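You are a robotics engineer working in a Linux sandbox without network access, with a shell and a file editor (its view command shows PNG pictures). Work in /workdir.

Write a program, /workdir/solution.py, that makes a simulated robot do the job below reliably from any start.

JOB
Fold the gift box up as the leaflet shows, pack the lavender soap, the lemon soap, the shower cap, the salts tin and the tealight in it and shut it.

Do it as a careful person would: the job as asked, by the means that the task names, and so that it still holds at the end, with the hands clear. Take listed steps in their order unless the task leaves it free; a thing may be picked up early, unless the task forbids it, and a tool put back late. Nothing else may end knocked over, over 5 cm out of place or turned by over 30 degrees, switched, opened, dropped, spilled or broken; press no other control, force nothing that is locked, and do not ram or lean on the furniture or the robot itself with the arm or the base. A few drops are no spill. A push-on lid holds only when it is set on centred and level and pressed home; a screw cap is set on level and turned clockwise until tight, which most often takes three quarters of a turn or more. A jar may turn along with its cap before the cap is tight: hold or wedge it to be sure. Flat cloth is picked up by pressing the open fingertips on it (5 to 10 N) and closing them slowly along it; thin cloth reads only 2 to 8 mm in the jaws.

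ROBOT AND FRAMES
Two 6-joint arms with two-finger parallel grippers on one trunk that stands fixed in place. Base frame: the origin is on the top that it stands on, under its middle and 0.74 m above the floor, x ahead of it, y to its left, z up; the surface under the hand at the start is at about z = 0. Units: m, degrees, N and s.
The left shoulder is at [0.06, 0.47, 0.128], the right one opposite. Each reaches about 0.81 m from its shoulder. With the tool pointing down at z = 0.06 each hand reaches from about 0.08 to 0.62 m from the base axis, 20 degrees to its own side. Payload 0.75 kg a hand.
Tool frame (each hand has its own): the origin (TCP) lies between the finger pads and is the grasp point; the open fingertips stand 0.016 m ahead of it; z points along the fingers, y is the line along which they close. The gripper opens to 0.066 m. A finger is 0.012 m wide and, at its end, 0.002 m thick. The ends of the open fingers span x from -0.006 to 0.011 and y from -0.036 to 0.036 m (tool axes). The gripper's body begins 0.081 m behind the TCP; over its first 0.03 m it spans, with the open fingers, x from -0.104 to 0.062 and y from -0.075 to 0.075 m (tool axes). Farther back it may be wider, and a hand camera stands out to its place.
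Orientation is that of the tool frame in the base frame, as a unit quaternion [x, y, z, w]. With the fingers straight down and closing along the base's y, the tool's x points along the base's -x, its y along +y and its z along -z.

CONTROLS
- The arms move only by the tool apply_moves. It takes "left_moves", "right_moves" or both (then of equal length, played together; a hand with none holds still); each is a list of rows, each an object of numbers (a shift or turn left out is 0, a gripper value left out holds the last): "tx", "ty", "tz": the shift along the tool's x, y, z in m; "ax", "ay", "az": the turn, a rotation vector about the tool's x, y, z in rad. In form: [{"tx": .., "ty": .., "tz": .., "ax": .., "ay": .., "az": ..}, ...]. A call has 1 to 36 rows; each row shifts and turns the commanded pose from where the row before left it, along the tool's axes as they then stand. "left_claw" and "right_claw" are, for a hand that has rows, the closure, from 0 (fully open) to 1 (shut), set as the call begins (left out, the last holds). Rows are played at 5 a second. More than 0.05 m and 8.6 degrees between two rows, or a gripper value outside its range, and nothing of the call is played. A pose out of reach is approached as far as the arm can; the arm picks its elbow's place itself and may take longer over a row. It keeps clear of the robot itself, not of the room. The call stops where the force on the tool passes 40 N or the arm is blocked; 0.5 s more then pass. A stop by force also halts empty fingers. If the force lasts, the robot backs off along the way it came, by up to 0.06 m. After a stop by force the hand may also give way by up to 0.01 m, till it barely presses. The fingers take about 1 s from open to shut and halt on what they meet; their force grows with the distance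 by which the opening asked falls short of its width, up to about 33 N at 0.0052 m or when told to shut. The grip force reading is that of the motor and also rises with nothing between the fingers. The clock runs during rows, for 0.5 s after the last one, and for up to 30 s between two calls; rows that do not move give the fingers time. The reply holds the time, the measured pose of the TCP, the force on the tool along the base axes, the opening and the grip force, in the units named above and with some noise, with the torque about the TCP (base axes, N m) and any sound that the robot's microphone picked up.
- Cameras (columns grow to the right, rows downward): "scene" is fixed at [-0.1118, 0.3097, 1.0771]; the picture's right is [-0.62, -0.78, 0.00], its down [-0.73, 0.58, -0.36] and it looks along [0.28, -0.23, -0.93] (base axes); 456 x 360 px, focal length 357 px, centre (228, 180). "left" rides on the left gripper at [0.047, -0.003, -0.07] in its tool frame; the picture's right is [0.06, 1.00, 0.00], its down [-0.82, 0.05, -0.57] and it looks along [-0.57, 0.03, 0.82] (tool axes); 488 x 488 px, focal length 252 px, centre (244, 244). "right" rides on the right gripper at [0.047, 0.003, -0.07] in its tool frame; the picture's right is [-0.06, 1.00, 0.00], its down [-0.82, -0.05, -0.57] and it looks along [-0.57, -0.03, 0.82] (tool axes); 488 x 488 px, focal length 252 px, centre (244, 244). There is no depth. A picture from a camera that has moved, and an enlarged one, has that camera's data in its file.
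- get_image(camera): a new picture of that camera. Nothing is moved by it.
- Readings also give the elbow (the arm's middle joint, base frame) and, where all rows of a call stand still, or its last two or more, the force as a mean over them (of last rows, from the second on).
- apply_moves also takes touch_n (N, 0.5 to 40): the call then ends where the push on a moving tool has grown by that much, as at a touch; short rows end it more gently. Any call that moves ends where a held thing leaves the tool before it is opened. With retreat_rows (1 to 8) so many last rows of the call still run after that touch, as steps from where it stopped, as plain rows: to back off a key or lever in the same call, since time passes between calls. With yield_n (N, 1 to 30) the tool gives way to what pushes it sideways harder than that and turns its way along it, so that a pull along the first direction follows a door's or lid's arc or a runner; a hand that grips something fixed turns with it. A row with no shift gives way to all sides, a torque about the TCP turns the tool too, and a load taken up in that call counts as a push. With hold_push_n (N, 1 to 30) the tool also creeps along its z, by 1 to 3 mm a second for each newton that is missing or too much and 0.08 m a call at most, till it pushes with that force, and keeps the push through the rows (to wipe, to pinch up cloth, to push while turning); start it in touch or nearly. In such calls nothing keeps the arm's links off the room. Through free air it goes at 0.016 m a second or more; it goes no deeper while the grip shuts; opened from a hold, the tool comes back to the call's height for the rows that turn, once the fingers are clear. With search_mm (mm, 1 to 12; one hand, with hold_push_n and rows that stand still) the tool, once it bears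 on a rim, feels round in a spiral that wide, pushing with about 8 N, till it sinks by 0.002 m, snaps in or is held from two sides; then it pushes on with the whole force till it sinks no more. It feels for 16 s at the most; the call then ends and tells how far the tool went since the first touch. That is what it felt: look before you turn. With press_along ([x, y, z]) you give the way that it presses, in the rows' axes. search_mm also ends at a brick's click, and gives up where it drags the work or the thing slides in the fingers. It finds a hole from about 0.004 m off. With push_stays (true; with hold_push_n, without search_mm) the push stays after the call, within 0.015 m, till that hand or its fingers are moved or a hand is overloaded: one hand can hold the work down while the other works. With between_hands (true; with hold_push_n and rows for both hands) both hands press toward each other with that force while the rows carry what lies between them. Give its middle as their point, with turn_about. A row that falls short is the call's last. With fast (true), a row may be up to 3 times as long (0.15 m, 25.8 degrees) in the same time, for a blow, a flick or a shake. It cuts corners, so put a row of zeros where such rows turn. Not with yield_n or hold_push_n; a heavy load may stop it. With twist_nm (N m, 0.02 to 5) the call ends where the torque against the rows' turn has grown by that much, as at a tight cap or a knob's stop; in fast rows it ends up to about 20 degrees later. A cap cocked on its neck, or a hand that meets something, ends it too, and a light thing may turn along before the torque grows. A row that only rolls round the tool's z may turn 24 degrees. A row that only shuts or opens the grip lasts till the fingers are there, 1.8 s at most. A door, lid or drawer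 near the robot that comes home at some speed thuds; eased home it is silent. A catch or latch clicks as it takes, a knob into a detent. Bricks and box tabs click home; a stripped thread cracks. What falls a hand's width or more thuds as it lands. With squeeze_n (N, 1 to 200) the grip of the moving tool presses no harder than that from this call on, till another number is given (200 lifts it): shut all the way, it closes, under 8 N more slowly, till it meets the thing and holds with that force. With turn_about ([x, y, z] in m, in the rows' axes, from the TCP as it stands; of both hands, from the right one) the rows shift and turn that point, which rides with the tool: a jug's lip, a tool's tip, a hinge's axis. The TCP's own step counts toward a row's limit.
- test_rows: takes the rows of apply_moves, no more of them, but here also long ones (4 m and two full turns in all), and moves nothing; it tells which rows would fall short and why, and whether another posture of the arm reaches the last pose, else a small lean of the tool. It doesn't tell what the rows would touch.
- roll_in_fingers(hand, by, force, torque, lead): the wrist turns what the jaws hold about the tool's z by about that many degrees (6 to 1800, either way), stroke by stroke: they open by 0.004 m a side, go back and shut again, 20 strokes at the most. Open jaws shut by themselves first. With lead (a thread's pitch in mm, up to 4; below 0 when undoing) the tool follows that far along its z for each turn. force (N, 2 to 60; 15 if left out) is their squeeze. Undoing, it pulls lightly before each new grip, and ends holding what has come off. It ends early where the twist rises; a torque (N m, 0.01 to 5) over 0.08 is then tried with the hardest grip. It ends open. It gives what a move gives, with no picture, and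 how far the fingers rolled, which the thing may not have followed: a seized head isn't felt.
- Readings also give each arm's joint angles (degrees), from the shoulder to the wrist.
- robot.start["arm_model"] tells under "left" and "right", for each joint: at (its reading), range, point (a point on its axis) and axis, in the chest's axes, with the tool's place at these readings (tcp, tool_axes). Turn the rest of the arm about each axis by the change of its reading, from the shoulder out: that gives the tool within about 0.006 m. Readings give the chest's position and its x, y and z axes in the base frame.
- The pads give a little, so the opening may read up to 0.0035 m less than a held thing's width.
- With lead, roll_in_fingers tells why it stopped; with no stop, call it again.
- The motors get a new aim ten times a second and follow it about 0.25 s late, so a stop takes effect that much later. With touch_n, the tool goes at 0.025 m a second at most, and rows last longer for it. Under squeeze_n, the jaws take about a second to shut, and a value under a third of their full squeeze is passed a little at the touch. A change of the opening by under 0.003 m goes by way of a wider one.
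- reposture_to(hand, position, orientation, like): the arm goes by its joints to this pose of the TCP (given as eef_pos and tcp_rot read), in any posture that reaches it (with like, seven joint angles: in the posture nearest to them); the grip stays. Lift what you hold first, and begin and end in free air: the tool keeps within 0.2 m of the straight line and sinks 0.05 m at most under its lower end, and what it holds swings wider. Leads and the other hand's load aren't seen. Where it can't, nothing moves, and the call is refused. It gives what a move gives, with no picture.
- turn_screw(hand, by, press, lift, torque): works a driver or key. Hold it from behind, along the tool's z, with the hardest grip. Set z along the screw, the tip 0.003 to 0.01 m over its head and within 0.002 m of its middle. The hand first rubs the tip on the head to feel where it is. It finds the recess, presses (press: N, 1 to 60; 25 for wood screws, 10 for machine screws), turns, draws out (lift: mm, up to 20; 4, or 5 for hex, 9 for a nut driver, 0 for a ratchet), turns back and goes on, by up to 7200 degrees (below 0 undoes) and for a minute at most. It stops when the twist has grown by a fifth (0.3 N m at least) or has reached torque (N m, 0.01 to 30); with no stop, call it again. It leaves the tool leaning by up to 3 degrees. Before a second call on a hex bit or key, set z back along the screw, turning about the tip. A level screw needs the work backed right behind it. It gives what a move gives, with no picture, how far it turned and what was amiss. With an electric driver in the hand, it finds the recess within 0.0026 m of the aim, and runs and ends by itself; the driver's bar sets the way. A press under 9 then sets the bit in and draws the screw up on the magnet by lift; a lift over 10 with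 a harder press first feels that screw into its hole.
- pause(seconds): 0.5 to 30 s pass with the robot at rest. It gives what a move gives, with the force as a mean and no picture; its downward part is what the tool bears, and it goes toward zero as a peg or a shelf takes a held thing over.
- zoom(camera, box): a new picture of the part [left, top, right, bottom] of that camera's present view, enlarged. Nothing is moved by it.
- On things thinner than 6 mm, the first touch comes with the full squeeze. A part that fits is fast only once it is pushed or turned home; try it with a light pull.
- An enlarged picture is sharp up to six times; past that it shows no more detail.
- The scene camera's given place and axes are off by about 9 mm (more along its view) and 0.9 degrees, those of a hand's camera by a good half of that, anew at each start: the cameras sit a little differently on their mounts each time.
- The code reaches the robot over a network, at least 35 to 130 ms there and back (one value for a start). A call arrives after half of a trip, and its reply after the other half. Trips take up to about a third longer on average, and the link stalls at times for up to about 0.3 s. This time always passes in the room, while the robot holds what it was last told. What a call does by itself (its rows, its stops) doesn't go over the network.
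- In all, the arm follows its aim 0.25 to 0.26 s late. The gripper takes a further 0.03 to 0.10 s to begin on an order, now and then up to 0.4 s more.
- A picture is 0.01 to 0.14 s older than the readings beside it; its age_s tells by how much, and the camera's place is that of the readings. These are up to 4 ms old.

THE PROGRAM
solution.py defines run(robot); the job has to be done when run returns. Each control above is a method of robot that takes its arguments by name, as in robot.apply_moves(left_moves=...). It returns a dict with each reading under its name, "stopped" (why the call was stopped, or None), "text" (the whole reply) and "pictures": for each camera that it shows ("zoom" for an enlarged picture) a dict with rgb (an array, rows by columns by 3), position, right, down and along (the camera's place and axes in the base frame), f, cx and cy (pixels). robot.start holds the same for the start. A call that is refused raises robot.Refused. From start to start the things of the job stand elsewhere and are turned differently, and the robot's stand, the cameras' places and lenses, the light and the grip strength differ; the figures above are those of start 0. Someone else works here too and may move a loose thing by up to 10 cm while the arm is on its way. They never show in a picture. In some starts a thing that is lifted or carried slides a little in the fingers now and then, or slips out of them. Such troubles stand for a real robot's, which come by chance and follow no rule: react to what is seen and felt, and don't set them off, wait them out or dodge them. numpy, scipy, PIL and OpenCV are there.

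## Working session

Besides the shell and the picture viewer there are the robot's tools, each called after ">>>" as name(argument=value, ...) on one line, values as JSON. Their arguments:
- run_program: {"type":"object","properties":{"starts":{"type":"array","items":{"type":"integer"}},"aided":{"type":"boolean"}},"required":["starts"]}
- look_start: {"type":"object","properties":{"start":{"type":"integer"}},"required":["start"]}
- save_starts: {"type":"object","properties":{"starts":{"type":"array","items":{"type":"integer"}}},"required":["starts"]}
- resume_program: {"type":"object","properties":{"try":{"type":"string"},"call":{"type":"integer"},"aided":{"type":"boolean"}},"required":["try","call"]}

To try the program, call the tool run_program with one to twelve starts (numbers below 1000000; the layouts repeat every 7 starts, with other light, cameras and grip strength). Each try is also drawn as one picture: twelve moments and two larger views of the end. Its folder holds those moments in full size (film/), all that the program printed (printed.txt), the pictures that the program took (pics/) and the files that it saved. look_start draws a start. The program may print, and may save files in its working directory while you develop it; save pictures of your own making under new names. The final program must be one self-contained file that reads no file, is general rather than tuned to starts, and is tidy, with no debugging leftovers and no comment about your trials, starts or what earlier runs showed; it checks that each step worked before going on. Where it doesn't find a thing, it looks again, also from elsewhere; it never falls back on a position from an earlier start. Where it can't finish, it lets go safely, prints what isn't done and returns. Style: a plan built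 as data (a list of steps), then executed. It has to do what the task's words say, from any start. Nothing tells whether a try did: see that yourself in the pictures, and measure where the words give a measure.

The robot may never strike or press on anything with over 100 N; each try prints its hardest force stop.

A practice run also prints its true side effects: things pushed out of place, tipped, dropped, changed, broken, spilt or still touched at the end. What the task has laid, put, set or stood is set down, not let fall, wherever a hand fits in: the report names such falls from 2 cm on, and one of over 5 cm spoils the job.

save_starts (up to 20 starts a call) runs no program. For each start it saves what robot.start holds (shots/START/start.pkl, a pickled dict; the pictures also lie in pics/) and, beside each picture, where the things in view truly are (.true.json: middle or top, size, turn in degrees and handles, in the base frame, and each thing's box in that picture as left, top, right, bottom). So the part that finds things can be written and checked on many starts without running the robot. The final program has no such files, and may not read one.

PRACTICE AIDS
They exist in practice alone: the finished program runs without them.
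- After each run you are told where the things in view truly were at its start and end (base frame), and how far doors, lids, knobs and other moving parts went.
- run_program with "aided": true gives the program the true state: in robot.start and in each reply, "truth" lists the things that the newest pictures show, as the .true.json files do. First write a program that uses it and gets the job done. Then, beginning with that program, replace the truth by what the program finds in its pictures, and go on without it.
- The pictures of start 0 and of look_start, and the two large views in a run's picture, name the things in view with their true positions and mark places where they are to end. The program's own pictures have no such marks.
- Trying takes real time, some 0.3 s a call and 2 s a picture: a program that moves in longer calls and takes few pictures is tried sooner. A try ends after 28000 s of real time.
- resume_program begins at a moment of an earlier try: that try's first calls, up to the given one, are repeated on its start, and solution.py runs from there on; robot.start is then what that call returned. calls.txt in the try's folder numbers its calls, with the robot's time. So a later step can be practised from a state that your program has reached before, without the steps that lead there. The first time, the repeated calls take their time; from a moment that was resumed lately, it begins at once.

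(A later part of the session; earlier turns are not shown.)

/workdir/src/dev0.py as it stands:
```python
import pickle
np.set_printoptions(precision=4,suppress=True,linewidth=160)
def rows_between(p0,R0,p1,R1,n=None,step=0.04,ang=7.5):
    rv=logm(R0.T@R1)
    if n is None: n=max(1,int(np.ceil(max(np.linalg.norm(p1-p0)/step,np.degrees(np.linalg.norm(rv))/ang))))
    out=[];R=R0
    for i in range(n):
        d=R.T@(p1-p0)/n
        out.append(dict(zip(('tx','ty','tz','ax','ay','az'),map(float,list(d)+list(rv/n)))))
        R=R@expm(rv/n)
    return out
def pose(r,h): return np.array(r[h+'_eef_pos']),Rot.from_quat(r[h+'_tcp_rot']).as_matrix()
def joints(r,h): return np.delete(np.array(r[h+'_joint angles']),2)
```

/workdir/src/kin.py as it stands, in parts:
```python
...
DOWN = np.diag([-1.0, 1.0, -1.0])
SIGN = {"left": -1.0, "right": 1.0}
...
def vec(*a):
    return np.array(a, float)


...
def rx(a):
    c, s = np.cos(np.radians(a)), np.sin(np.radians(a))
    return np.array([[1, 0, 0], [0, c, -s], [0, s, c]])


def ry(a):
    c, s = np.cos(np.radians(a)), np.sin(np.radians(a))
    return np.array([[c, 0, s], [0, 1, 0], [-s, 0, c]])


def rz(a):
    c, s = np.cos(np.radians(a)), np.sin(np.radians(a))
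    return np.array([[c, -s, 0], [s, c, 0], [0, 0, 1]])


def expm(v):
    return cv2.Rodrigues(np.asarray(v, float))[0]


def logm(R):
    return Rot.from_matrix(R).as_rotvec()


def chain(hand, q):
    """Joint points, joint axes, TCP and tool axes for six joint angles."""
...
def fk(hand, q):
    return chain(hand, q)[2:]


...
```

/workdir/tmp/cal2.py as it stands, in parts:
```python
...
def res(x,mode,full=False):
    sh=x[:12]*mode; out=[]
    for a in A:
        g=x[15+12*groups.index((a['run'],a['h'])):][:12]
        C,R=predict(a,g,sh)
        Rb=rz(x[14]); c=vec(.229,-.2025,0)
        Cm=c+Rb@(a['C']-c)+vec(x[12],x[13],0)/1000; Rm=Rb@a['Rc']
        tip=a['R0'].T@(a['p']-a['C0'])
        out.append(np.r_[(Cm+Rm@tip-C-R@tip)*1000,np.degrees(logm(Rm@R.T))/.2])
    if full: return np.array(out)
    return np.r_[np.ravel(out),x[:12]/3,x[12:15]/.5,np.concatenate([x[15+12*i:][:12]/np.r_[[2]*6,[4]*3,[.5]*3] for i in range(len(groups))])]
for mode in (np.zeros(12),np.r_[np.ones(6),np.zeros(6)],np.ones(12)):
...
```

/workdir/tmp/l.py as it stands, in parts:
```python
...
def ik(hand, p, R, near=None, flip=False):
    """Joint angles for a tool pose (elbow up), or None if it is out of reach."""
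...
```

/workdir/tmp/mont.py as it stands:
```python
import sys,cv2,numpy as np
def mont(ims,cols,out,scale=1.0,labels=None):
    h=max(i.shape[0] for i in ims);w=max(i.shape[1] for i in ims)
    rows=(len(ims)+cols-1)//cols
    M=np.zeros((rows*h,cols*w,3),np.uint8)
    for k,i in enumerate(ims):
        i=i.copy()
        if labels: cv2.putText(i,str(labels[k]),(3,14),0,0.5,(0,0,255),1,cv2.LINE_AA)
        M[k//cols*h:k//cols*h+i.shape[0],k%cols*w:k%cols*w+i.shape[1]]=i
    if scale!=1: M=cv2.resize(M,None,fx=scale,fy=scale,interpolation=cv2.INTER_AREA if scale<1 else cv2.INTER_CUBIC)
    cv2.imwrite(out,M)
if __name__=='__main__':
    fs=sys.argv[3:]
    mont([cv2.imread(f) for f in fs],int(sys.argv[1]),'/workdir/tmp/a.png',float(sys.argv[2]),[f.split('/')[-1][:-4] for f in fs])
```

```bash
cd /workdir; python3 tmp/mont.py 4 0.9 $(ls runs/007_start4/pics/*_left.png | sed -n '2,5p'); cd tmp; python3 -c "
import matplotlib; print(matplotlib.__version__)"; cat > t.py <<'EOF'
from l import *
log=pickle.load(open('../runs/007_start4/log.pkl','rb'))
for e in log[11:33]+log[72:113]:
    qc=ik(e['h'],*e['cmd'],near=e['q'])
    print(np.round(e['cmd'][0]*1000),np.round((e['pose'][0]-e['cmd'][0])*1000,1),np.round(e['q']-qc,1),e['f'])
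EOF
python3 t.py
```

```text
[ 250. -250.   80.] [ 0.4 -1.1 -4.2] [ 0.3  1.2 -0.3 -0.8  0.3  0.9] [2.2, 2.7, 0.2]
[ 250. -250.   85.] [-0.7 -3.1 -6.9] [ 0.2  1.   0.5 -0.8 -0.3  0.7] [1.1, 1.3, -2.4]
[ 250. -250.   90.] [-1.8 -4.  -8.5] [ 0.2  1.1  0.6 -0.8 -0.2  0.6] [0.5, 0.3, -2.3]
[ 250. -250.   95.] [-1.5 -4.2 -7.5] [ 0.2  1.   0.7 -0.8 -0.1  0.6] [-0.6, 0.6, -2.7]
[ 250. -250.  100.] [-1.7 -4.5 -8.2] [ 0.2  1.   0.7 -0.8 -0.2  0.6] [0.7, 0.1, -3.7]
[ 250. -250.  105.] [-1.7 -4.3 -8. ] [ 0.2  1.   0.7 -0.8 -0.2  0.6] [-0.5, 0.0, -2.8]
[ 250. -250.  110.] [-1.1 -3.6 -7.5] [ 0.2  1.   0.6 -0.8 -0.1  0.6] [0.0, -1.1, -2.9]
[ 250. -250.  105.] [-0.1 -2.3 -2.5] [ 0.2  0.6  0.  -0.8  0.4  0.5] [0.8, 1.5, -0.4]
[ 250. -250.  100.] [ 1.4 -0.8  1.6] [ 0.1  0.1 -0.4 -0.8  0.5  0.5] [1.5, 2.3, 1.5]
[ 250. -250.   95.] [ 1.5 -0.8  3.5] [ 0.1 -0.3 -0.3 -0.8  0.4  0.5] [1.1, -0.1, 1.0]
[ 250. -250.   90.] [1.9 0.1 4.7] [ 0.2 -0.5 -0.4 -0.8  0.3  0.6] [1.0, 0.1, 2.4]
[ 250. -250.   85.] [1.5 0.4 4.3] [ 0.3 -0.5 -0.3 -0.8  0.3  0.6] [0.7, 1.1, 2.9]
[ 250. -250.   80.] [1.4 0.  4.5] [ 0.3 -0.5 -0.3 -0.8  0.4  0.6] [0.1, -0.7, 3.0]
[ 250. -250.   75.] [ 1.1 -0.1  4.7] [ 0.3 -0.7 -0.3 -0.8  0.3  0.6] [-0.2, 0.9, 1.1]
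[ 250. -250.   70.] [ 1.2 -0.3  5. ] [ 0.3 -0.7 -0.3 -0.8  0.4  0.7] [0.2, 1.0, 2.3]
[ 250. -250.   65.] [1.6 0.5 5.2] [ 0.2 -0.6 -0.4 -0.8  0.4  0.7] [1.0, 1.1, 2.5]
[ 250. -250.   60.] [1.7 0.2 5.3] [ 0.2 -0.6 -0.4 -0.8  0.5  0.7] [0.5, 0.4, 1.8]
[ 250. -250.   65.] [ 1.  -1.   0.1] [ 0.2  0.   0.  -0.8 -0.2  0.7] [0.7, 1.3, -0.3]
[ 250. -250.   70.] [-1.1 -3.8 -4.8] [ 0.2  0.6  0.5 -0.8 -0.2  0.6] [-0.7, 0.2, -2.1]
[ 250. -250.   75.] [-1.6 -4.2 -8.1] [ 0.2  1.1  0.7 -0.8 -0.4  0.6] [-0.7, -0.6, -3.6]
[ 250. -250.   80.] [-2.2 -4.7 -8.5] [ 0.2  1.1  0.7 -0.8 -0.3  0.6] [0.2, 0.3, -2.9]
[ 250. -245.   80.] [-1.5 -5.  -4.9] [ 0.1  0.3  0.8 -0.8 -0.2  0.6] [-1.5, -1.7, -2.0]
[220.  50.  80.] [ 1.4 -4.4 -2.4] [ 0.1 -0.3  1.2 -0.9 -0.3  0.1] [-2.5, -6.5, -1.0]
[220.  50.  85.] [ 1.4 -2.8 -2.7] [ 0.1  0.1  0.4 -0.9  0.2  0.2] [-2.2, -8.6, -0.8]
[220.  50.  90.] [ 1.3 -2.3 -3.7] [ 0.1  0.3  0.3 -0.9  0.   0.2] [-1.7, -8.3, -1.5]
[220.  50.  95.] [ 1.3 -2.  -4.1] [ 0.1  0.3  0.2 -0.9  0.   0.2] [-2.2, -7.8, -1.5]
[220.  50. 100.] [ 1.  -2.4 -7.3] [ 0.1  0.4  0.7 -0.9 -0.3  0.2] [-1.7, -8.3, -1.7]
[220.  50. 105.] [ 1.1 -2.6 -7.5] [ 0.1  0.6  0.6 -0.9 -0.2  0.2] [-1.4, -6.5, -1.3]
[220.  50. 110.] [ 1.3 -2.1 -7.6] [ 0.2  0.6  0.5 -0.9 -0.2  0.2] [-1.2, -7.4, -1.3]
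[220.  50. 105.] [ 1.5 -1.1 -2.9] [ 0.2  0.6 -0.4 -0.9  0.4  0.2] [1.2, 2.3, 2.1]
[220.  50. 100.] [ 1.5 -1.1 -2. ] [ 0.2  0.5 -0.4 -0.9  0.4  0.2] [1.7, 3.2, 1.3]
[220.  50.  95.] [ 1.5 -0.8 -1.4] [ 0.2  0.4 -0.5 -0.9  0.5  0.2] [1.4, 3.9, 1.4]
[220.  50.  90.] [ 1.2 -0.9 -0.4] [ 0.2  0.4 -0.5 -0.9  0.6  0.2] [0.9, 2.4, 2.2]
[220.  50.  85.] [ 1.4 -1.   0.1] [ 0.2  0.2 -0.4 -0.9  0.4  0.2] [1.0, 2.1, 1.3]
[220.  50.  80.] [ 1.4 -0.6  0.9] [ 0.2  0.2 -0.5 -0.9  0.5  0.2] [0.8, 2.0, 1.5]
[220.  50.  75.] [ 1.3 -0.5  1.2] [ 0.2  0.2 -0.4 -0.9  0.4  0.2] [1.2, 2.1, 1.3]
[220.  50.  70.] [ 1.5 -0.3  0.9] [ 0.2  0.2 -0.5 -0.9  0.5  0.2] [0.8, 1.4, 1.7]
[220.  50.  65.] [1.9 0.5 0.7] [ 0.2  0.5 -1.  -0.9  0.7  0.2] [0.6, 1.3, 1.7]
[220.  50.  60.] [1.8 0.2 0.3] [ 0.2  0.5 -0.8 -0.9  0.6  0.2] [0.6, 1.8, 2.0]
[220.  50.  65.] [ 1.6 -0.5 -5. ] [ 0.2  0.7 -0.2 -0.9 -0.1  0.2] [-1.0, -1.6, 0.9]
[220.  50.  70.] [ 1.2 -1.7 -7.3] [ 0.2  0.9 -0.1 -0.9  0.1  0.2] [-2.8, -6.3, -0.8]
[220.  50.  75.] [ 1.2 -1.6 -8.9] [ 0.2  1.1 -0.1 -0.9  0.2  0.2] [-1.6, -5.9, -1.4]
[220.  50.  80.] [  1.   -2.8 -12.6] [ 0.2  1.2  0.4 -0.9 -0.1  0.2] [-2.2, -5.3, -1.7]
[220.  55.  80.] [ 2.5 -2.6 -4.1] [ 0.   0.3  0.3 -0.9 -0.   0. ] [-2.5, -8.2, -2.4]
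[220.  60.  80.] [ 3.2 -3.  -4. ] [-0.1  0.2  0.4 -0.9 -0.  -0. ] [-2.5, -7.9, -1.7]
[220.  65.  80.] [ 3.  -3.  -4.4] [-0.   0.2  0.6 -0.9 -0.1 -0. ] [-2.0, -8.6, -1.6]
[220.  70.  80.] [ 3.5 -3.3 -3.3] [-0.1  0.1  0.5 -0.9 -0.1 -0.1] [-2.6, -9.5, -1.6]
[220.  75.  80.] [ 2.6 -3.6 -3.5] [-0.  -0.1  0.9 -0.9 -0.3 -0. ] [-2.8, -8.7, -2.4]
[220.  80.  80.] [ 3.3 -4.  -4.5] [-0.1 -0.3  1.5 -0.9 -0.6 -0.1] [-2.7, -8.4, -1.2]
[220.  75.  80.] [  1.7  -2.4 -15.8] [ 0.1  1.9 -0.6 -0.9  0.4  0.1] [2.3, 8.0, 0.9]
[220.  70.  80.] [  0.2  -3.5 -25.3] [ 0.2  2.8 -0.4 -0.9  0.3  0.2] [3.2, 10.7, 0.6]
[220.  65.  80.] [ -0.4  -2.6 -24.2] [ 0.3  3.  -0.8 -0.9  0.7  0.4] [3.1, 9.7, -0.5]
[220.  60.  80.] [ -0.3  -2.2 -23.9] [ 0.3  3.  -0.8 -0.9  0.6  0.5] [2.9, 10.5, 0.7]
[220.  55.  80.] [  0.2  -2.2 -24.2] [ 0.2  3.1 -0.9 -0.9  0.6  0.4] [2.5, 10.1, 0.1]
[220.  50.  80.] [  0.4  -2.5 -23.6] [ 0.2  2.9 -0.7 -0.9  0.5  0.4] [2.9, 8.6, -0.4]
[220.  45.  80.] [  0.   -1.7 -23.6] [ 0.3  3.  -0.9 -0.9  0.6  0.5] [2.8, 8.8, -0.1]
[220.  40.  80.] [  0.   -2.2 -23.1] [ 0.3  2.9 -0.7 -0.9  0.5  0.5] [2.2, 9.1, 0.1]
[220.  35.  80.] [ -0.1  -2.2 -21.9] [ 0.3  2.8 -0.6 -0.9  0.5  0.5] [2.2, 8.3, 0.5]
[220.  30.  80.] [ -1.   -1.9 -21.5] [ 0.4  2.8 -0.7 -0.9  0.5  0.6] [2.4, 7.9, 0.7]
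[220.  35.  80.] [  0.4  -3.3 -15.1] [ 0.2  1.6  0.2 -0.9  0.1  0.4] [-0.4, -3.7, -1.7]
[220.  40.  80.] [ 2.  -2.8 -5.5] [ 0.   0.4  0.4 -0.9 -0.1  0.2] [-2.1, -6.7, -0.4]
[220.  45.  80.] [ 2.5 -3.  -3.5] [-0.   0.2  0.5 -0.9 -0.   0.1] [-2.6, -7.7, -0.7]
[220.  50.  80.] [ 2.  -2.7 -3.9] [ 0.1  0.2  0.5 -0.9 -0.2  0.1] [-1.6, -8.5, -0.7]Traceback (most recent call last):
  File "<string>", line 2, in <module>
    import matplotlib; print(matplotlib.__version__)
    ^^^^^^^^^^^^^^^^^
ModuleNotFoundError: No module named 'matplotlib'
```

View /workdir/tmp/a.png

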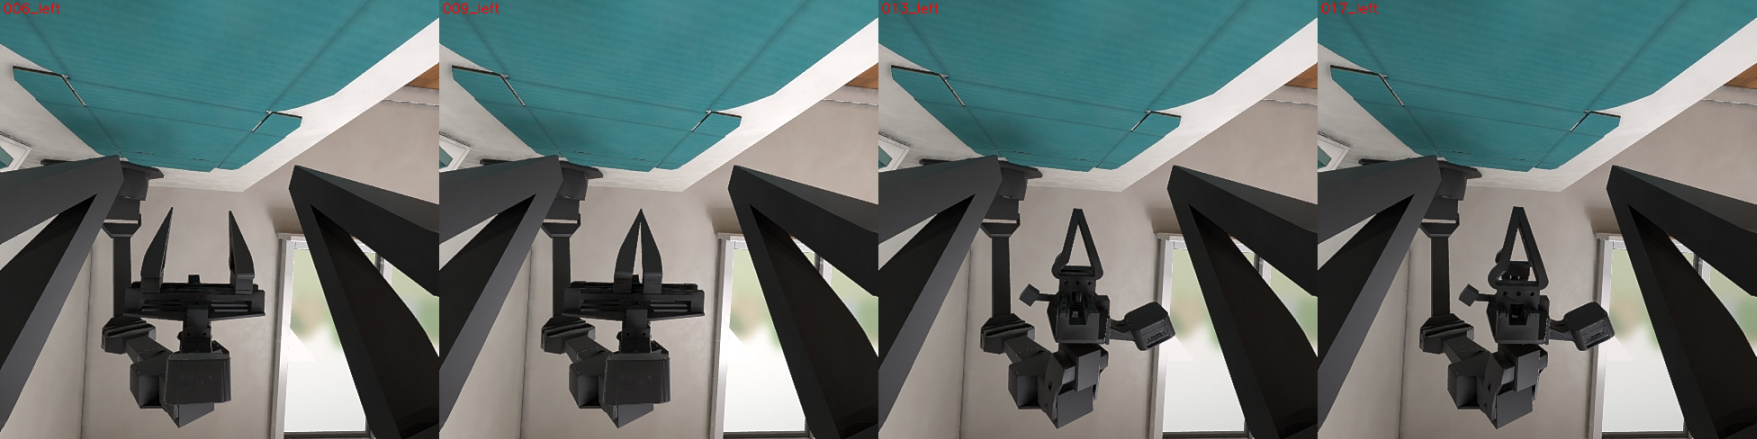

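```bash
cd /workdir/tmp; cat > fr.py <<'EOF'
from calib import *
def torques(h,q):
    pts,ax,p,R=chain(h,q)
    m=[(0.8,(pts[1]+pts[2])/2*.4+pts[2]*.6,1),(0.8,(pts[2]+pts[3])/2,2),(0.9,pts[3]+R@vec(-.02,0,.09),5)]
    return np.array([sum(ax[j]@np.cross(c-pts[j],vec(0,0,-9.8*w)) for w,c,k in m if k>=j) for j in range(6)])
D=[]
log=pickle.load(open('../runs/007_start4/log.pkl','rb'))
for a,e in zip(log[11:],log[12:]):
    qc=ik(e['h'],*e['cmd'],near=e['q']); D.append(('a',e['q']-qc,e['q']-a['q'],torques(e['h'],e['q'])))
for run in ('006_start4','006_start11'):
    log=pickle.load(open(f'../runs/{run}/log.pkl','rb'))
    for a,e in zip(log,log[1:]):
        h=e['hand']
        if a['hand']!=h: continue
        q=joints(e,h); qc=ik(h,*e['cmd'],near=q)
        p,R=e['cmd']; p0,R0=a['cmd']
        qb=ik(h,p+(p0-p)*.15,R@expm(logm(R.T@R0)*.15),near=q)
        D.append((run[4:]+h[0],q-qc,qc-qb,torques(h,q)))
for g in sorted({d[0] for d in D}):
    E,V,T=[np.array([d[k] for d in D if d[0]==g]) for k in (1,2,3)]
    print(g)
    for j in range(6):
        m=np.abs(V[:,j])>(.35 if g=='a' else .8)
        s=np.sign(V[m,j]); t=T[m,j]
        X=np.c_[np.ones(m.sum()),t,s,s*np.abs(t)]
        w=np.linalg.solve(X.T@X+np.diag([.01,.02,.01,.02]),X.T@E[m,j])
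        print('  ',j,m.sum(),np.round(w,2),'rms',np.round(np.std(E[m,j]-X@w),2) if m.sum() else 0,'tau',np.round([T[:,j].min(),T[:,j].max()],2))
EOF
python3 fr.py
```

```text
a
   0 57 [ 0.15  0.   -0.17  0.  ] rms 0.09 tau [0. 0.]
   1 65 [-0.72  0.23 -0.54 -0.09] rms 0.14 tau [ 3.96 10.21]
   2 104 [ 1.64 -0.43 -0.46 -0.02] rms 0.21 tau [3.34 3.97]
   3 0 [0. 0. 0. 0.] rms 0 tau [0.01 0.1 ]
   4 68 [ 0.34 -1.21 -0.27 -0.12] rms 0.14 tau [0.11 0.18]
   5 55 [ 0.51  0.52 -0.21 -0.26] rms 0.18 tau [-0.01 -0.  ]
start11l
   0 11 [ 0.08  0.   -0.1   0.  ] rms 0.15 tau [0. 0.]
   1 15 [-0.37  0.18 -0.81 -0.05] rms 0.16 tau [ 5.45 10.13]
   2 14 [ 0.95 -0.25 -0.37  0.02] rms 0.2 tau [3.53 4.3 ]
   3 9 [-0.73 -0.31  0.02 -0.19] rms 0.12 tau [-0.45  0.48]
   4 13 [-0.38  0.88  0.13 -0.68] rms 0.15 tau [-0.19  0.49]
   5 13 [ 0.29 -2.21 -0.22 -0.39] rms 0.27 tau [-0.09  0.11]
start11r
   0 12 [ 0.31  0.   -0.16  0.  ] rms 0.24 tau [0. 0.]
   1 15 [-0.2   0.19 -1.1   0.  ] rms 0.21 tau [1.66 9.53]
   2 15 [ 0.96 -0.24 -0.94  0.12] rms 0.21 tau [3.26 4.08]
   3 12 [-0.9  -0.   -0.3   0.69] rms 0.41 tau [-0.34  0.44]
   4 14 [ 0.03  0.16 -0.21 -0.37] rms 0.25 tau [-0.13  0.38]
   5 15 [ 0.56  0.02 -0.34  0.69] rms 0.41 tau [-0.07  0.09]
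start4l
   0 10 [ 0.21  0.   -0.13  0.  ] rms 0.16 tau [0. 0.]
   1 10 [-3.06  0.54 -2.61  0.16] rms 0.36 tau [ 5.34 10.02]
   2 13 [ 5.74 -1.73 -4.88  1.22] rms 0.37 tau [3.5  4.21]
   3 12 [-0.76  0.54 -0.26  0.25] rms 0.19 tau [-0.34  0.46]
   4 14 [ 0.45  0.86 -0.12  0.33] rms 0.34 tau [-0.16  0.51]
   5 14 [ 0.28 -0.2  -0.18 -0.63] rms 0.31 tau [-0.09  0.07]
start4r
   0 13 [ 0.21  0.   -0.18  0.  ] rms 0.15 tau [0. 0.]
   1 12 [-0.29  0.16 -0.28 -0.09] rms 0.14 tau [2.75 9.32]
   2 14 [-0.44  0.1  -0.62  0.1 ] rms 0.19 tau [3.04 3.83]
   3 12 [-0.7   0.41 -0.18  0.28] rms 0.13 tau [-0.51  0.44]
   4 13 [ 0.13 -0.45 -0.24  0.29] rms 0.13 tau [-0.47  0.17]
   5 14 [ 0.34 -0.01 -0.14 -0.66] rms 0.22 tau [-0.11  0.1 ]
```

```bash
cd /workdir/tmp; cat > fr2.py <<'EOF'
from calib import *
for run in ('006_start4','006_start11'):
  log=pickle.load(open(f'../runs/{run}/log.pkl','rb'))
  for h in SIGN:
    E=[];T=[]
    for e in log:
        if e['hand']!=h: continue
        q=joints(e,h); qc=ik(h,*e['cmd'],near=q); pts,ax,p,R=chain(h,q)
        T.append(np.cross(ax,p-pts)@np.array(e[h+'_force'])+ax@np.array(e[h+'_ft_torque'])); E.append(q-qc)
    E=np.array(E);T=np.array(T)
    print(run,h,[ (np.round(np.polyfit(E[:,j],T[:,j],1),2).tolist(),round(np.corrcoef(E[:,j],T[:,j])[0,1],2).item()) for j in range(6)])
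EOF
python3 fr2.py
```

```text
006_start4 left [([-0.01, -0.07], -0.01), ([-0.12, 0.43], -0.29), ([0.82, 0.54], 0.41), ([0.1, 0.09], 0.23), ([-0.44, 0.12], -0.2), ([-0.01, 0.02], -0.09)]
006_start4 right [([0.25, -0.0], 0.14), ([-0.04, 0.1], -0.07), ([2.87, 0.34], 0.83), ([-0.01, 0.01], -0.02), ([-0.74, 0.14], -0.24), ([0.04, -0.01], 0.51)]
006_start11 left [([0.71, 0.03], 0.24), ([0.0, 0.33], 0.0), ([2.82, 0.25], 0.8), ([0.18, 0.12], 0.28), ([-1.71, -0.0], -0.43), ([0.03, -0.01], 0.49)]
006_start11 right [([0.58, -0.33], 0.41), ([-0.01, 0.24], -0.03), ([2.16, 0.12], 0.79), ([0.08, 0.11], 0.22), ([-0.81, 0.26], -0.31), ([0.0, 0.0], 0.01)]
```

```bash
cd /workdir/tmp; sed -e 's/x\[12:15\]\/.5/(x[12:15]-[0,-.5,.1])\/[.1,.1,.02]/' -e 's/^for mode in .*/for mode in (np.zeros(12),):/' cal2.py > cal3.py; python3 cal3.py
cd /workdir; cat > src/arm.py <<'EOF'


# ---------------------------------------------------------------- the arms
def gravity(hand, q):
    """Rough weight torque (N m) on the shoulder."""
    points, axes, _, R = chain(hand, q)
    masses = ((0.8, 0.2 * points[1] + 0.8 * points[2]), (0.8, (points[2] + points[3]) / 2),
              (0.9, points[3] + R @ vec(-0.02, 0, 0.09)))
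    return sum(axes[1] @ np.cross(c - points[1], vec(0, 0, -9.8 * m)) for m, c in masses)


def blend(a, b, step=0.03, turn=6.0):
    """Poses on the straight way from a to b, without a."""
    w = logm(a[1].T @ b[1])
    n = max(1, int(np.ceil(max(np.linalg.norm(b[0] - a[0]) / step, np.degrees(np.linalg.norm(w)) / turn) - 1e-6)))
    return [(a[0] + (b[0] - a[0]) * k / n, a[1] @ expm(w * k / n)) for k in range(1, n + 1)]


class Arm:
    """One arm: turns true tool poses into rows, allowing for joint offsets, sag and friction."""

    def __init__(self, hand, reading):
        self.hand = hand
        self.offset = np.zeros(6)
        self.bias = np.zeros(6)
        self.read(reading)
        self.command = self.raw
        self.aim = self.pose
        self.push = np.zeros(3)

    def read(self, r):
        self.raw = vec(*r[self.hand + "_eef_pos"]), Rot.from_quat(r[self.hand + "_tcp_rot"]).as_matrix()
        near = np.delete(vec(*r[self.hand + "_joint angles"]), 2)
        q = ik(self.hand, *self.raw, near=near)
        self.q = near if q is None or np.abs(q - near).max() > 1.5 else q
        self.force = vec(*r[self.hand + "_force"])
        self.width = r[self.hand + "_grip_width"]

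    @property
    def pose(self):
        return fk(self.hand, self.q + self.offset)

    def lag(self, q, way):
        """Where the joints come to rest relative to their command when they arrive moving that way."""
        load = gravity(self.hand, q)
        friction = vec(0.17, 0.6 + 0.08 * load, 0.55, 0.15, 0.3, 0.22)
        return self.bias + vec(0, 0.2 * load - 0.5, 0, 0, 0, 0) - way * friction

    def rows(self, path, push=None):
        """Rows that lead the tool through the path; push is how far the aim lies beyond it, for pressing."""
        push = np.zeros(3) if push is None else push
        q, poses, way = self.q, [], np.zeros(6)
        for k, (p, R) in enumerate(path):
            share = min(1.0, (k + 1) / 2)
            new = ik(self.hand, p + share * push + (1 - share) * self.push, R, near=q + self.offset)
            if new is None:
                raise Unreachable(self.hand, p)
            new = new - self.offset
            way = np.clip((new - q) / 0.12, -1, 1) if np.abs(new - q).max() > 1e-6 else way
            q = new
            poses.append(fk(self.hand, q - self.lag(q, way)))
        poses += [poses[-1], fk(self.hand, q - self.lag(q, 0.4 * way))]
        self.aim, self.push, self.goal = path[-1], push, q
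        out = []
        for pose in poses:
            group = []
            for p, R in blend(self.command, pose, 0.048, 8.3):
                p0, R0 = self.command
                group.append(dict(zip(("tx", "ty", "tz", "ax", "ay", "az"),
                                      map(float, np.r_[R0.T @ (p - p0), logm(R0.T @ R)]))))
                self.command = p, R
            out.append(group)
        return out

    def learn(self):
        self.bias += 0.5 * np.clip(self.q - self.goal, -1, 1)


class Unreachable(Exception):
    pass
EOF
cat > src/dev1.py <<'EOF'

LOG=[]
def say(*a):
    with open('log.txt','a') as f: print(*a,file=f)
class Dev:
    def __init__(s,robot,state=None):
        s.robot=robot; s.r=robot.start; s.n=0
        s.arm={h:Arm(h,s.r) for h in SIGN}
        s.arm['left'].offset=np.array(OFFL); s.arm['right'].offset=np.array(OFFR)
        for a in s.arm.values(): a.aim=a.pose
    def play(s,paths,push={},claw={},free=False,**k):
        n=max(len(p) for p in paths.values())
        g={h:s.arm[h].rows(list(p)+[p[-1]]*(n-len(p)),push.get(h)) for h,p in paths.items()}
        rows={h:[] for h in g}
        for i in range(n+2):
            m=max(len(g[h][i]) for h in g)
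            for h in g: rows[h]+=g[h][i]+[{}]*(m-len(g[h][i]))
        N=len(rows[h])
        for i in range(0,N,36):
            s.r=s.robot.apply_moves(**{h+'_moves':rows[h][i:i+36] for h in g},**{h+'_claw':float(v) for h,v in claw.items()},**k); s.n+=1
        for a in s.arm.values(): a.read(s.r)
        for h in g:
            a=s.arm[h]
            if free: a.learn()
            p,R=a.pose
            say(s.n,h[0],'err',np.round((p-a.aim[0])*1000,1),np.round(np.degrees(logm(R@a.aim[1].T)),1),'F',a.force,'w',a.width,s.r['stopped'] or '',[l for l in s.r['text'].split('\n') if 'sound' in l or 'hear' in l] or '')
    def go(s,h,p,R,step=.03,push=None,claw=None,free=False,**k):
        s.play({h:blend(s.arm[h].aim,(p,R),step)},{h:push},{} if claw is None else {h:claw},free,**k)
    def pic(s,c):
        r=s.robot.get_image(camera=c); s.n+=1
        if 'truth' in r: say('  ',s.n,c,{t['name'][9:]:(t.get('now') if 'now' in t else (t['centre'],t['yaw'],t['tilt'])) for t in r['truth'] if t['name'].startswith('gift box') and 'inside' not in t['name'] and abs(t.get('now',9))>.4})
        return r['pictures'][c]
    def zoom(s,P,half=40):
        c=s.robot.start['pictures']['scene'] if 'scene' in s.robot.start['pictures'] else SCENE; d=P-c['position']; w=d@c['along']
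        u,v=d@c['right']/w*c['f']+c['cx'],d@c['down']/w*c['f']+c['cy']
        s.n+=1
        return s.robot.zoom(camera='scene',box=[int(u-half*1.27),int(v-half),int(u+half*1.27),int(v+half)])
EOF
```

```text
rms [0.9057 0.8991 0.7571 0.2103 0.2391 0.1249] shared [ 0.    0.    0.    0.    0.    0.    0.    0.    0.    0.    0.    0.   -0.01 -0.77 -0.1 ]
('006_start11', 'left') [ 0.33 -0.04 -0.1   0.24 -0.67  2.09 -2.35  0.71  2.86 -0.34  0.04 -0.1 ]
('006_start11', 'right') [-0.41  0.1  -0.31  0.43  0.49  2.05  2.04  3.68 -4.85 -0.33  0.18  0.08]
('006_start4', 'left') [ 0.33 -0.48  0.42  0.29 -1.07  2.6  -6.79  4.85  5.3  -0.33 -0.37 -0.15]
('006_start4', 'right') [-0.45  0.23 -0.41  0.45  0.57  1.77  0.54 -2.77  3.   -0.04  0.12  0.13]
[2.6 2.2 1.9 4.8 3.2 2.3]
```

```bash
cd /workdir; cat > mk.sh <<'EOF'
cat src/kin.py src/card.py src/arm.py src/dev0.py src/dev1.py - > solution.py
EOF
sh mk.sh <<'EOF'
OFFL=[0.33,-0.48,0.42,0.29,-1.07,2.6]; OFFR=[-0.45,0.23,-0.41,0.45,0.57,1.77]
C=vec(.229,-.203,0); RB=rz(-8.1)
def B(*p): return C+RB@vec(*p)
def T(tip,R,loc=(0,0,.016)): return B(*tip)-RB@R@vec(*loc),RB@R
def run(robot):
    d=Dev(robot)
    RL=rx(-20)@rz(-90)@DOWN
    d.go('left',*T((0,.07,.1),RL),claw=1,free=True)
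    d.go('left',*T((0,.07,.02),RL),free=True)
    for z in (.01,.003,-.005,-.015,-.025,-.035):
        d.go('left',*T((0,.07,z),RL),step=.01)
    R=ry(45)@rz(90)@DOWN; lo=(0,-.033,.016)
    d.go('right',*T((.175,-.02,.1),R,lo),claw=0,free=True)
    d.go('right',*T((.175,-.02,.02),R,lo),free=True)
    for z in (.01,.005,0,-.005,-.01):
        d.go('right',*T((.175,-.02,z),R,lo),step=.01)
    d.pic('right')
    for x in (.16,.15,.14,.13):
        d.go('right',*T((x,-.02,-.01),R,lo),step=.005)
        d.pic('right')
    d.zoom(B(.13,0,0))
EOF
```

```text
(no output)
```

>>> run_program(starts=[4], aided=true)

```text
start 4: the program ran to its end; ended at 33 s after 25 calls; force stops 0; side effects: welcome is still touched; welcome right side is still touched; picture: runs/008_start4/film.png
truly, at the start (base frame, m): gift box middle [0.229, -0.203, 0.002], turned -8.0 degrees; lavender soap middle [0.191, 0.353, 0.01], turned 120.0 degrees; gift box inside top [0.229, -0.201, 0.003], turned -8.0 degrees; lemon soap middle [0.132, 0.243, 0.01], turned -162.0 degrees; shower cap middle [0.236, 0.468, 0.009], turned -178.0 degrees; salts tin middle [0.221, 0.24, 0.01], turned 62.0 degrees; tealight middle [0.394, 0.271, 0.009], turned 116.0 degrees; gift box right front ear middle [0.339, -0.337, 0.002], turned to -0.0 degrees (shut 90.0, open 0.0); gift box inner wall middle [0.204, -0.379, 0.002], turned to -0.0 degrees (shut 90.0, open 0.0); gift box wall top middle [0.208, -0.35, 0.002], turned to -0.0 degrees (shut 90.0, open 0.0); gift box front wall middle [0.212, -0.32, 0.002], turned to -0.0 degrees (shut 90.0, open 0.0); gift box right side middle [0.355, -0.221, 0.002], turned to 0.0 degrees (shut 90.0, open 0.0); gift box left front ear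 middle [0.085, -0.301, 0.002], turned to -0.0 degrees (shut 90.0, open 0.0); gift box right back ear middle [0.372, -0.105, 0.002], turned to 0.0 degrees (shut 90.0, open 0.0)
truly, at the end (base frame, m): gift box middle [0.216, -0.216, 0.002], turned -13.0 degrees; lavender soap middle [0.191, 0.353, 0.01], turned 120.0 degrees; gift box inside top [0.217, -0.215, 0.003], turned -13.0 degrees; lemon soap middle [0.132, 0.243, 0.01], turned -162.0 degrees; shower cap middle [0.236, 0.468, 0.009], turned -178.0 degrees; salts tin middle [0.221, 0.24, 0.01], turned 62.0 degrees; tealight middle [0.394, 0.271, 0.009], turned 116.0 degrees; gift box right side middle [0.341, -0.246, 0.002], turned to 0.1 degrees (shut 90.0, open 0.0); gift box back wall middle [0.244, -0.101, 0.002], turned to 0.1 degrees (shut 90.0, open 0.0); gift box right back ear middle [0.368, -0.131, 0.002], turned to 0.2 degrees (shut 90.0, open 0.0); gift box right front ear middle [0.314, -0.36, 0.002], turned to 0.0 degrees (shut 90.0, open 0.0); gift box left back ear middle [0.119, -0.072, 0.002], turned to 0.2 degrees (shut 90.0, open 0.0); gift box left side middle [0.092, -0.187, 0.002], turned to 0.2 degrees (shut 90.0, open 0.0); gift box lid middle [0.27, 0.009, 0.002], turned to -0.1 degrees (shut 90.0, open 0.0); gift box front wall middle [0.189, -0.331, 0.002], turned to 0.2 degrees (shut 90.0, open 0.0); gift box right lid wing middle [0.385, -0.015, 0.002], turned to 0.0 degrees (shut 90.0, open 0.0)
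truly, parts that move: gift box right front ear turns from 90 (shut) to 0 (open) degrees: -0 at the start, -0 to -0 on the way, 0 at the end; gift box inner wall turns from 90 (shut) to 0 (open) degrees: -0 at the start, -0 to -0 on the way, -0 at the end; gift box wall top turns from 90 (shut) to 0 (open) degrees: -0 at the start, -0 to -0 on the way, -0 at the end; gift box front wall turns from 90 (shut) to 0 (open) degrees: -0 at the start, -0 to 0.4 on the way, 0.2 at the end; gift box right side turns from 90 (shut) to 0 (open) degrees: 0 at the start, 0 to 0.1 on the way, 0.1 at the end; gift box left front ear turns from 90 (shut) to 0 (open) degrees: -0 at the start, -0 to -0 on the way, -0 at the end; gift box right back ear turns from 90 (shut) to 0 (open) degrees: 0 at the start, 0 to 0.2 on the way, 0.2 at the end; gift box back wall turns from 90 (shut) to 0 (open) degrees: -0 at the start, -0 to 0.2 on the way, 0.1 at the end
```

```bash
cd /workdir; cat > show.sh <<'EOF'
d=$(ls -dt runs/*/ | head -1); echo $d; cat $d/log.txt | cut -c1-260 | tail -${3:-60}
python3 tmp/mont.py ${1:-3} ${2:-1} $(ls $d/pics/*.png | grep -v /000_)
EOF
sh show.sh
```

```text
runs/008_start4/
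1 l err [2.  1.1 2.3] [ 0.6 -0.7 -0. ] F [-1.7  4.3 -0.7] w 0.0002  
2 l err [ 0.4  2.7 -2.7] [ 0.3 -0.3 -0.2] F [ 0.6 -1.7  0.9] w 0.0002  
3 l err [ 1.2 -0.7  1.6] [-0.  -0.2 -0. ] F [-1.7  6.4 -0.4] w 0.0002  
4 l err [ 1.1 -0.2  5.6] [-0.5 -0.3  0.3] F [0.2 0.9 7.9] w 0.0002  
5 l err [ 1.7 -2.3 13.7] [-1.2 -0.5  0.4] F [-2.6  5.4  8.9] w 0.0002  
6 l err [ 2.3 -4.9 23.5] [-2.1 -0.7  0.4] F [-3.5  9.  11.1] w 0.0002  
7 l err [ 2.9 -6.9 33.3] [-3.  -1.   0.3] F [-2.2  5.9 20.3] w 0.0002  
8 l err [  4.3 -10.2  43.5] [-4.1 -1.3  0.3] F [-1.6  5.2 20.4] w 0.0002  
9 r err [ 0.8 -0.9  3.9] [-0.2 -0.7  0.1] F [-2.8 -1.2  0.4] w 0.066  
10 r err [ 0.3 -0.3  0.7] [-0.2 -0.   0.1] F [0.2 0.1 0.7] w 0.066  
11 r err [ 0.2 -0.2  1.8] [-0.  -0.2  0. ] F [1.2 0.2 0.7] w 0.066  
12 r err [-0.5 -0.4  1. ] [-0.  -0.2  0. ] F [-2.7 -1.2 -0.4] w 0.066  
13 r err [1.  0.2 1.2] [-0.1 -0.1  0. ] F [ 0.5 -0.2  1.9] w 0.0657  
14 r err [1.7 0.1 5.3] [ 0.4 -0.2 -0.3] F [ 2.8  0.2 11.2] w 0.0641  
15 r err [ 1.8  0.1 10. ] [ 0.4 -0.5 -0.4] F [ 1.  -0.6 15.2] w 0.0632  
   16 right {'': ([0.232, -0.215, 0.002], -8.0, 0)}
17 r err [ 6.4 -2.1 11. ] [ 0.6 -1.9 -0.6] F [ 9.7 -0.4  5.7] w 0.0659  
   18 right {'': ([0.232, -0.215, 0.002], -8.0, 0)}
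19 r err [ 8.4 -3.1 10.6] [ 0.7 -2.3 -0.9] F [ 6.8 -1.3  5. ] w 0.0659  
   20 right {'': ([0.232, -0.215, 0.002], -8.0, 0)}
21 r err [10.1 -4.1 10.7] [ 0.5 -2.3 -1.1] F [12.2 -0.9  8.5] w 0.0659  
   22 right {'': ([0.224, -0.216, 0.002], -11.0, 0)}
23 r err [11.5 -6.7 10.4] [ 0.3 -2.5 -1.7] F [14.8 -1.8 10.8] w 0.0659  
   24 right {'': ([0.216, -0.216, 0.002], -13.0, 0)}
```

View /workdir/tmp/a.png

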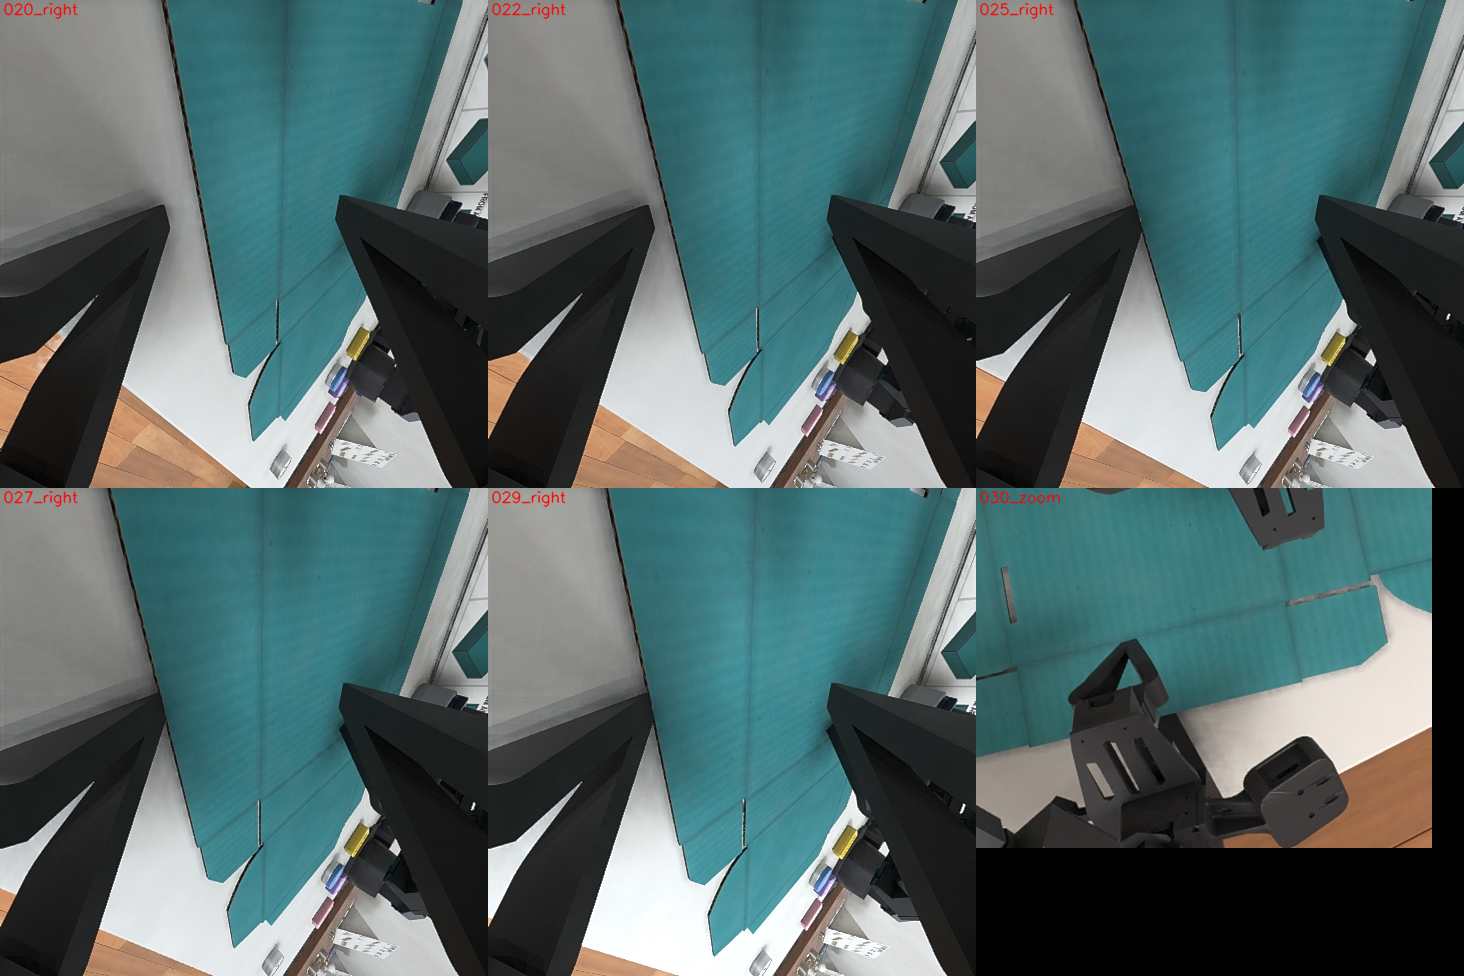

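```bash
cd /workdir; python3 - <<'EOF'
s=open('src/arm.py').read()
s=s.replace('''            new = ik(self.hand, p + share * push + (1 - share) * self.push, R, near=q + self.offset)
''','''            new = ik(self.hand, p, R, near=q + self.offset)
''')
s=s.replace('''            poses.append(fk(self.hand, q - self.lag(q, way)))
        poses += [poses[-1], fk(self.hand, q - self.lag(q, 0.4 * way))]
''','''            points, axes, _, _ = chain(self.hand, q)
            give = np.cross(axes, p - points) @ (share * push + (1 - share) * self.push) / STIFFNESS
            poses.append(fk(self.hand, q + give - self.lag(q, way)))
        poses += [poses[-1], fk(self.hand, q + give - self.lag(q, 0.4 * way))]
''')
s=s.replace("def gravity(","STIFFNESS = vec(2.5, 3.0, 4.0, 0.8, 1.5, 0.5)  # N m per degree\n\n\ndef gravity(",1)
s=s.replace("push is how far the aim lies beyond it, for pressing.","push is a force (N) for it to exert on the way.")
open('src/arm.py','w').write(s)
s=open('src/dev1.py').read()
s=s.replace("        for a in s.arm.values(): a.aim=a.pose\n","""        for a in s.arm.values(): a.aim=a.pose
        s.scene=robot.start['pictures'].get('scene')
        if state:
            s.scene,s.n,dd=pickle.load(open('/workdir/runs/%s/st%d.pkl'%state,'rb'))
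            for h in SIGN: s.arm[h].__dict__.update(dd[h])
    def save(s):
        pickle.dump(({k:v for k,v in s.scene.items() if k!='rgb'},s.n,{h:a.__dict__ for h,a in s.arm.items()}),open('st%d.pkl'%s.n,'wb'))
""")
s=s.replace("    def go(s","        s.save()\n    def go(s")
s=s.replace("'w',a.width,","'w',a.width,'dq',np.round(a.q-ik(h,*a.command,near=a.q)-a.lag(a.q,0),1) if push.get(h) is not None else '',")
s=s.replace("c=s.robot.start['pictures']['scene'] if 'scene' in s.robot.start['pictures'] else SCENE;","c=s.scene;")
open('src/dev1.py','w').write(s)
EOF
cat > src/s4.py <<'EOF'
OFFL=[0.33,-0.48,0.42,0.29,-1.07,2.6]; OFFR=[-0.45,0.23,-0.41,0.45,0.57,1.77]
C=vec(.229,-.203,0); RB=rz(-8.1)
def B(*p): return C+RB@vec(*p)
def T(tip,R,loc=(0,0,.016)): return B(*tip)-RB@R@vec(*loc),RB@R
EOF
sed -i 's/src\/dev1.py -/src\/dev1.py src\/s4.py -/' mk.sh
sh mk.sh <<'EOF'
def run(robot):
    d=Dev(robot)
    RL=rx(-25)@rz(-90)@DOWN
    d.go('left',*T((-.02,.04,.1),RL),claw=0.,free=True)
    d.go('left',*T((-.02,.04,.02),RL),free=True)
    d.go('left',*T((-.02,.04,.003),RL),step=.01)
    for f in (5,10,15):
        d.go('left',*T((-.02,.04,.003),RL),push=vec(0,0,-f))
    R=ry(25)@rz(90)@DOWN; lo=(0,-.033,.016)
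    d.go('right',*T((.17,.0,.1),R,lo),claw=0,free=True)
    d.go('right',*T((.17,.0,.015),R,lo),free=True)
    d.go('right',*T((.165,.0,0),R,lo),step=.005,push=vec(0,0,-1))
    d.pic('right')
    d.go('right',*T((.1544,.0,0),R,lo),step=.005,push=RB@vec(-4,0,-1))
    d.pic('right')
    def arc(a): return T((HX+.053*np.cos(np.radians(a)),0,.053*np.sin(np.radians(a))),R,lo)
    for a in (10,20,35,50):
        d.go('right',*arc(a),step=.004,push=RB@ry(-a)@vec(-4,0,0))
        d.pic('right')
EOF
```

```text
(no output)
```

>>> run_program(starts=[4], aided=true)

```text
start 4: the program ran to its end; ended at 30 s after 20 calls; force stops 0; side effects: welcome is still touched; picture: runs/009_start4/film.png
truly, at the start (base frame, m): gift box middle [0.229, -0.203, 0.002], turned -8.0 degrees; lavender soap middle [0.191, 0.353, 0.01], turned 120.0 degrees; gift box inside top [0.229, -0.201, 0.003], turned -8.0 degrees; lemon soap middle [0.132, 0.243, 0.01], turned -162.0 degrees; shower cap middle [0.236, 0.468, 0.009], turned -178.0 degrees; salts tin middle [0.221, 0.24, 0.01], turned 62.0 degrees; tealight middle [0.394, 0.271, 0.009], turned 116.0 degrees; gift box right front ear middle [0.339, -0.337, 0.002], turned to -0.0 degrees (shut 90.0, open 0.0); gift box inner wall middle [0.204, -0.379, 0.002], turned to -0.0 degrees (shut 90.0, open 0.0); gift box wall top middle [0.208, -0.35, 0.002], turned to -0.0 degrees (shut 90.0, open 0.0); gift box front wall middle [0.212, -0.32, 0.002], turned to -0.0 degrees (shut 90.0, open 0.0); gift box right side middle [0.355, -0.221, 0.002], turned to 0.0 degrees (shut 90.0, open 0.0); gift box left front ear middle [0.085, -0.301, 0.002], turned to -0.0 degrees (shut 90.0, open 0.0); gift box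 right back ear middle [0.372, -0.105, 0.002], turned to 0.0 degrees (shut 90.0, open 0.0)
truly, at the end (base frame, m): gift box middle [0.229, -0.204, 0.002], turned -8.0 degrees; lavender soap middle [0.191, 0.353, 0.01], turned 120.0 degrees; gift box inside top [0.229, -0.202, 0.003], turned -8.0 degrees; lemon soap middle [0.132, 0.243, 0.01], turned -162.0 degrees; shower cap middle [0.236, 0.468, 0.009], turned -178.0 degrees; salts tin middle [0.221, 0.24, 0.01], turned 62.0 degrees; tealight middle [0.394, 0.271, 0.009], turned 116.0 degrees; gift box right side middle [0.356, -0.222, 0.002], turned to 1.2 degrees (shut 90.0, open 0.0); gift box back wall middle [0.245, -0.087, 0.002], turned to 0.1 degrees (shut 90.0, open 0.0); gift box left side middle [0.102, -0.186, 0.002], turned to 0.1 degrees (shut 90.0, open 0.0); gift box left back ear middle [0.118, -0.07, 0.002], turned to 0.1 degrees (shut 90.0, open 0.0); gift box right back ear middle [0.372, -0.105, 0.002], turned to 0.1 degrees (shut 90.0, open 0.0); gift box front wall middle [0.212, -0.321, 0.002], turned to 0.0 degrees (shut 90.0, open 0.0); gift box lid middle [0.261, 0.025, 0.002], turned to -0.1 degrees (shut 90.0, open 0.0); gift box wall top middle [0.208, -0.351, 0.002], turned to -0.0 degrees (shut 90.0, open 0.0); gift box left front ear middle [0.085, -0.302, 0.002], turned to -0.0 degrees (shut 90.0, open 0.0)
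truly, parts that move: gift box right front ear turns from 90 (shut) to 0 (open) degrees: -0 at the start, -0 to -0 on the way, -0 at the end; gift box inner wall turns from 90 (shut) to 0 (open) degrees: -0 at the start, -0 to -0 on the way, -0 at the end; gift box wall top turns from 90 (shut) to 0 (open) degrees: -0 at the start, -0 to -0 on the way, -0 at the end; gift box front wall turns from 90 (shut) to 0 (open) degrees: -0 at the start, -0 to -0 on the way, 0 at the end; gift box right side turns from 90 (shut) to 0 (open) degrees: 0 at the start, 0 to 1.2 on the way, 1.2 at the end; gift box left front ear turns from 90 (shut) to 0 (open) degrees: -0 at the start, -0 to -0 on the way, -0 at the end; gift box right back ear turns from 90 (shut) to 0 (open) degrees: 0 at the start, 0 to 0.1 on the way, 0.1 at the end; gift box back wall turns from 90 (shut) to 0 (open) degrees: -0 at the start, -0 to 0.1 on the way, 0.1 at the end
```

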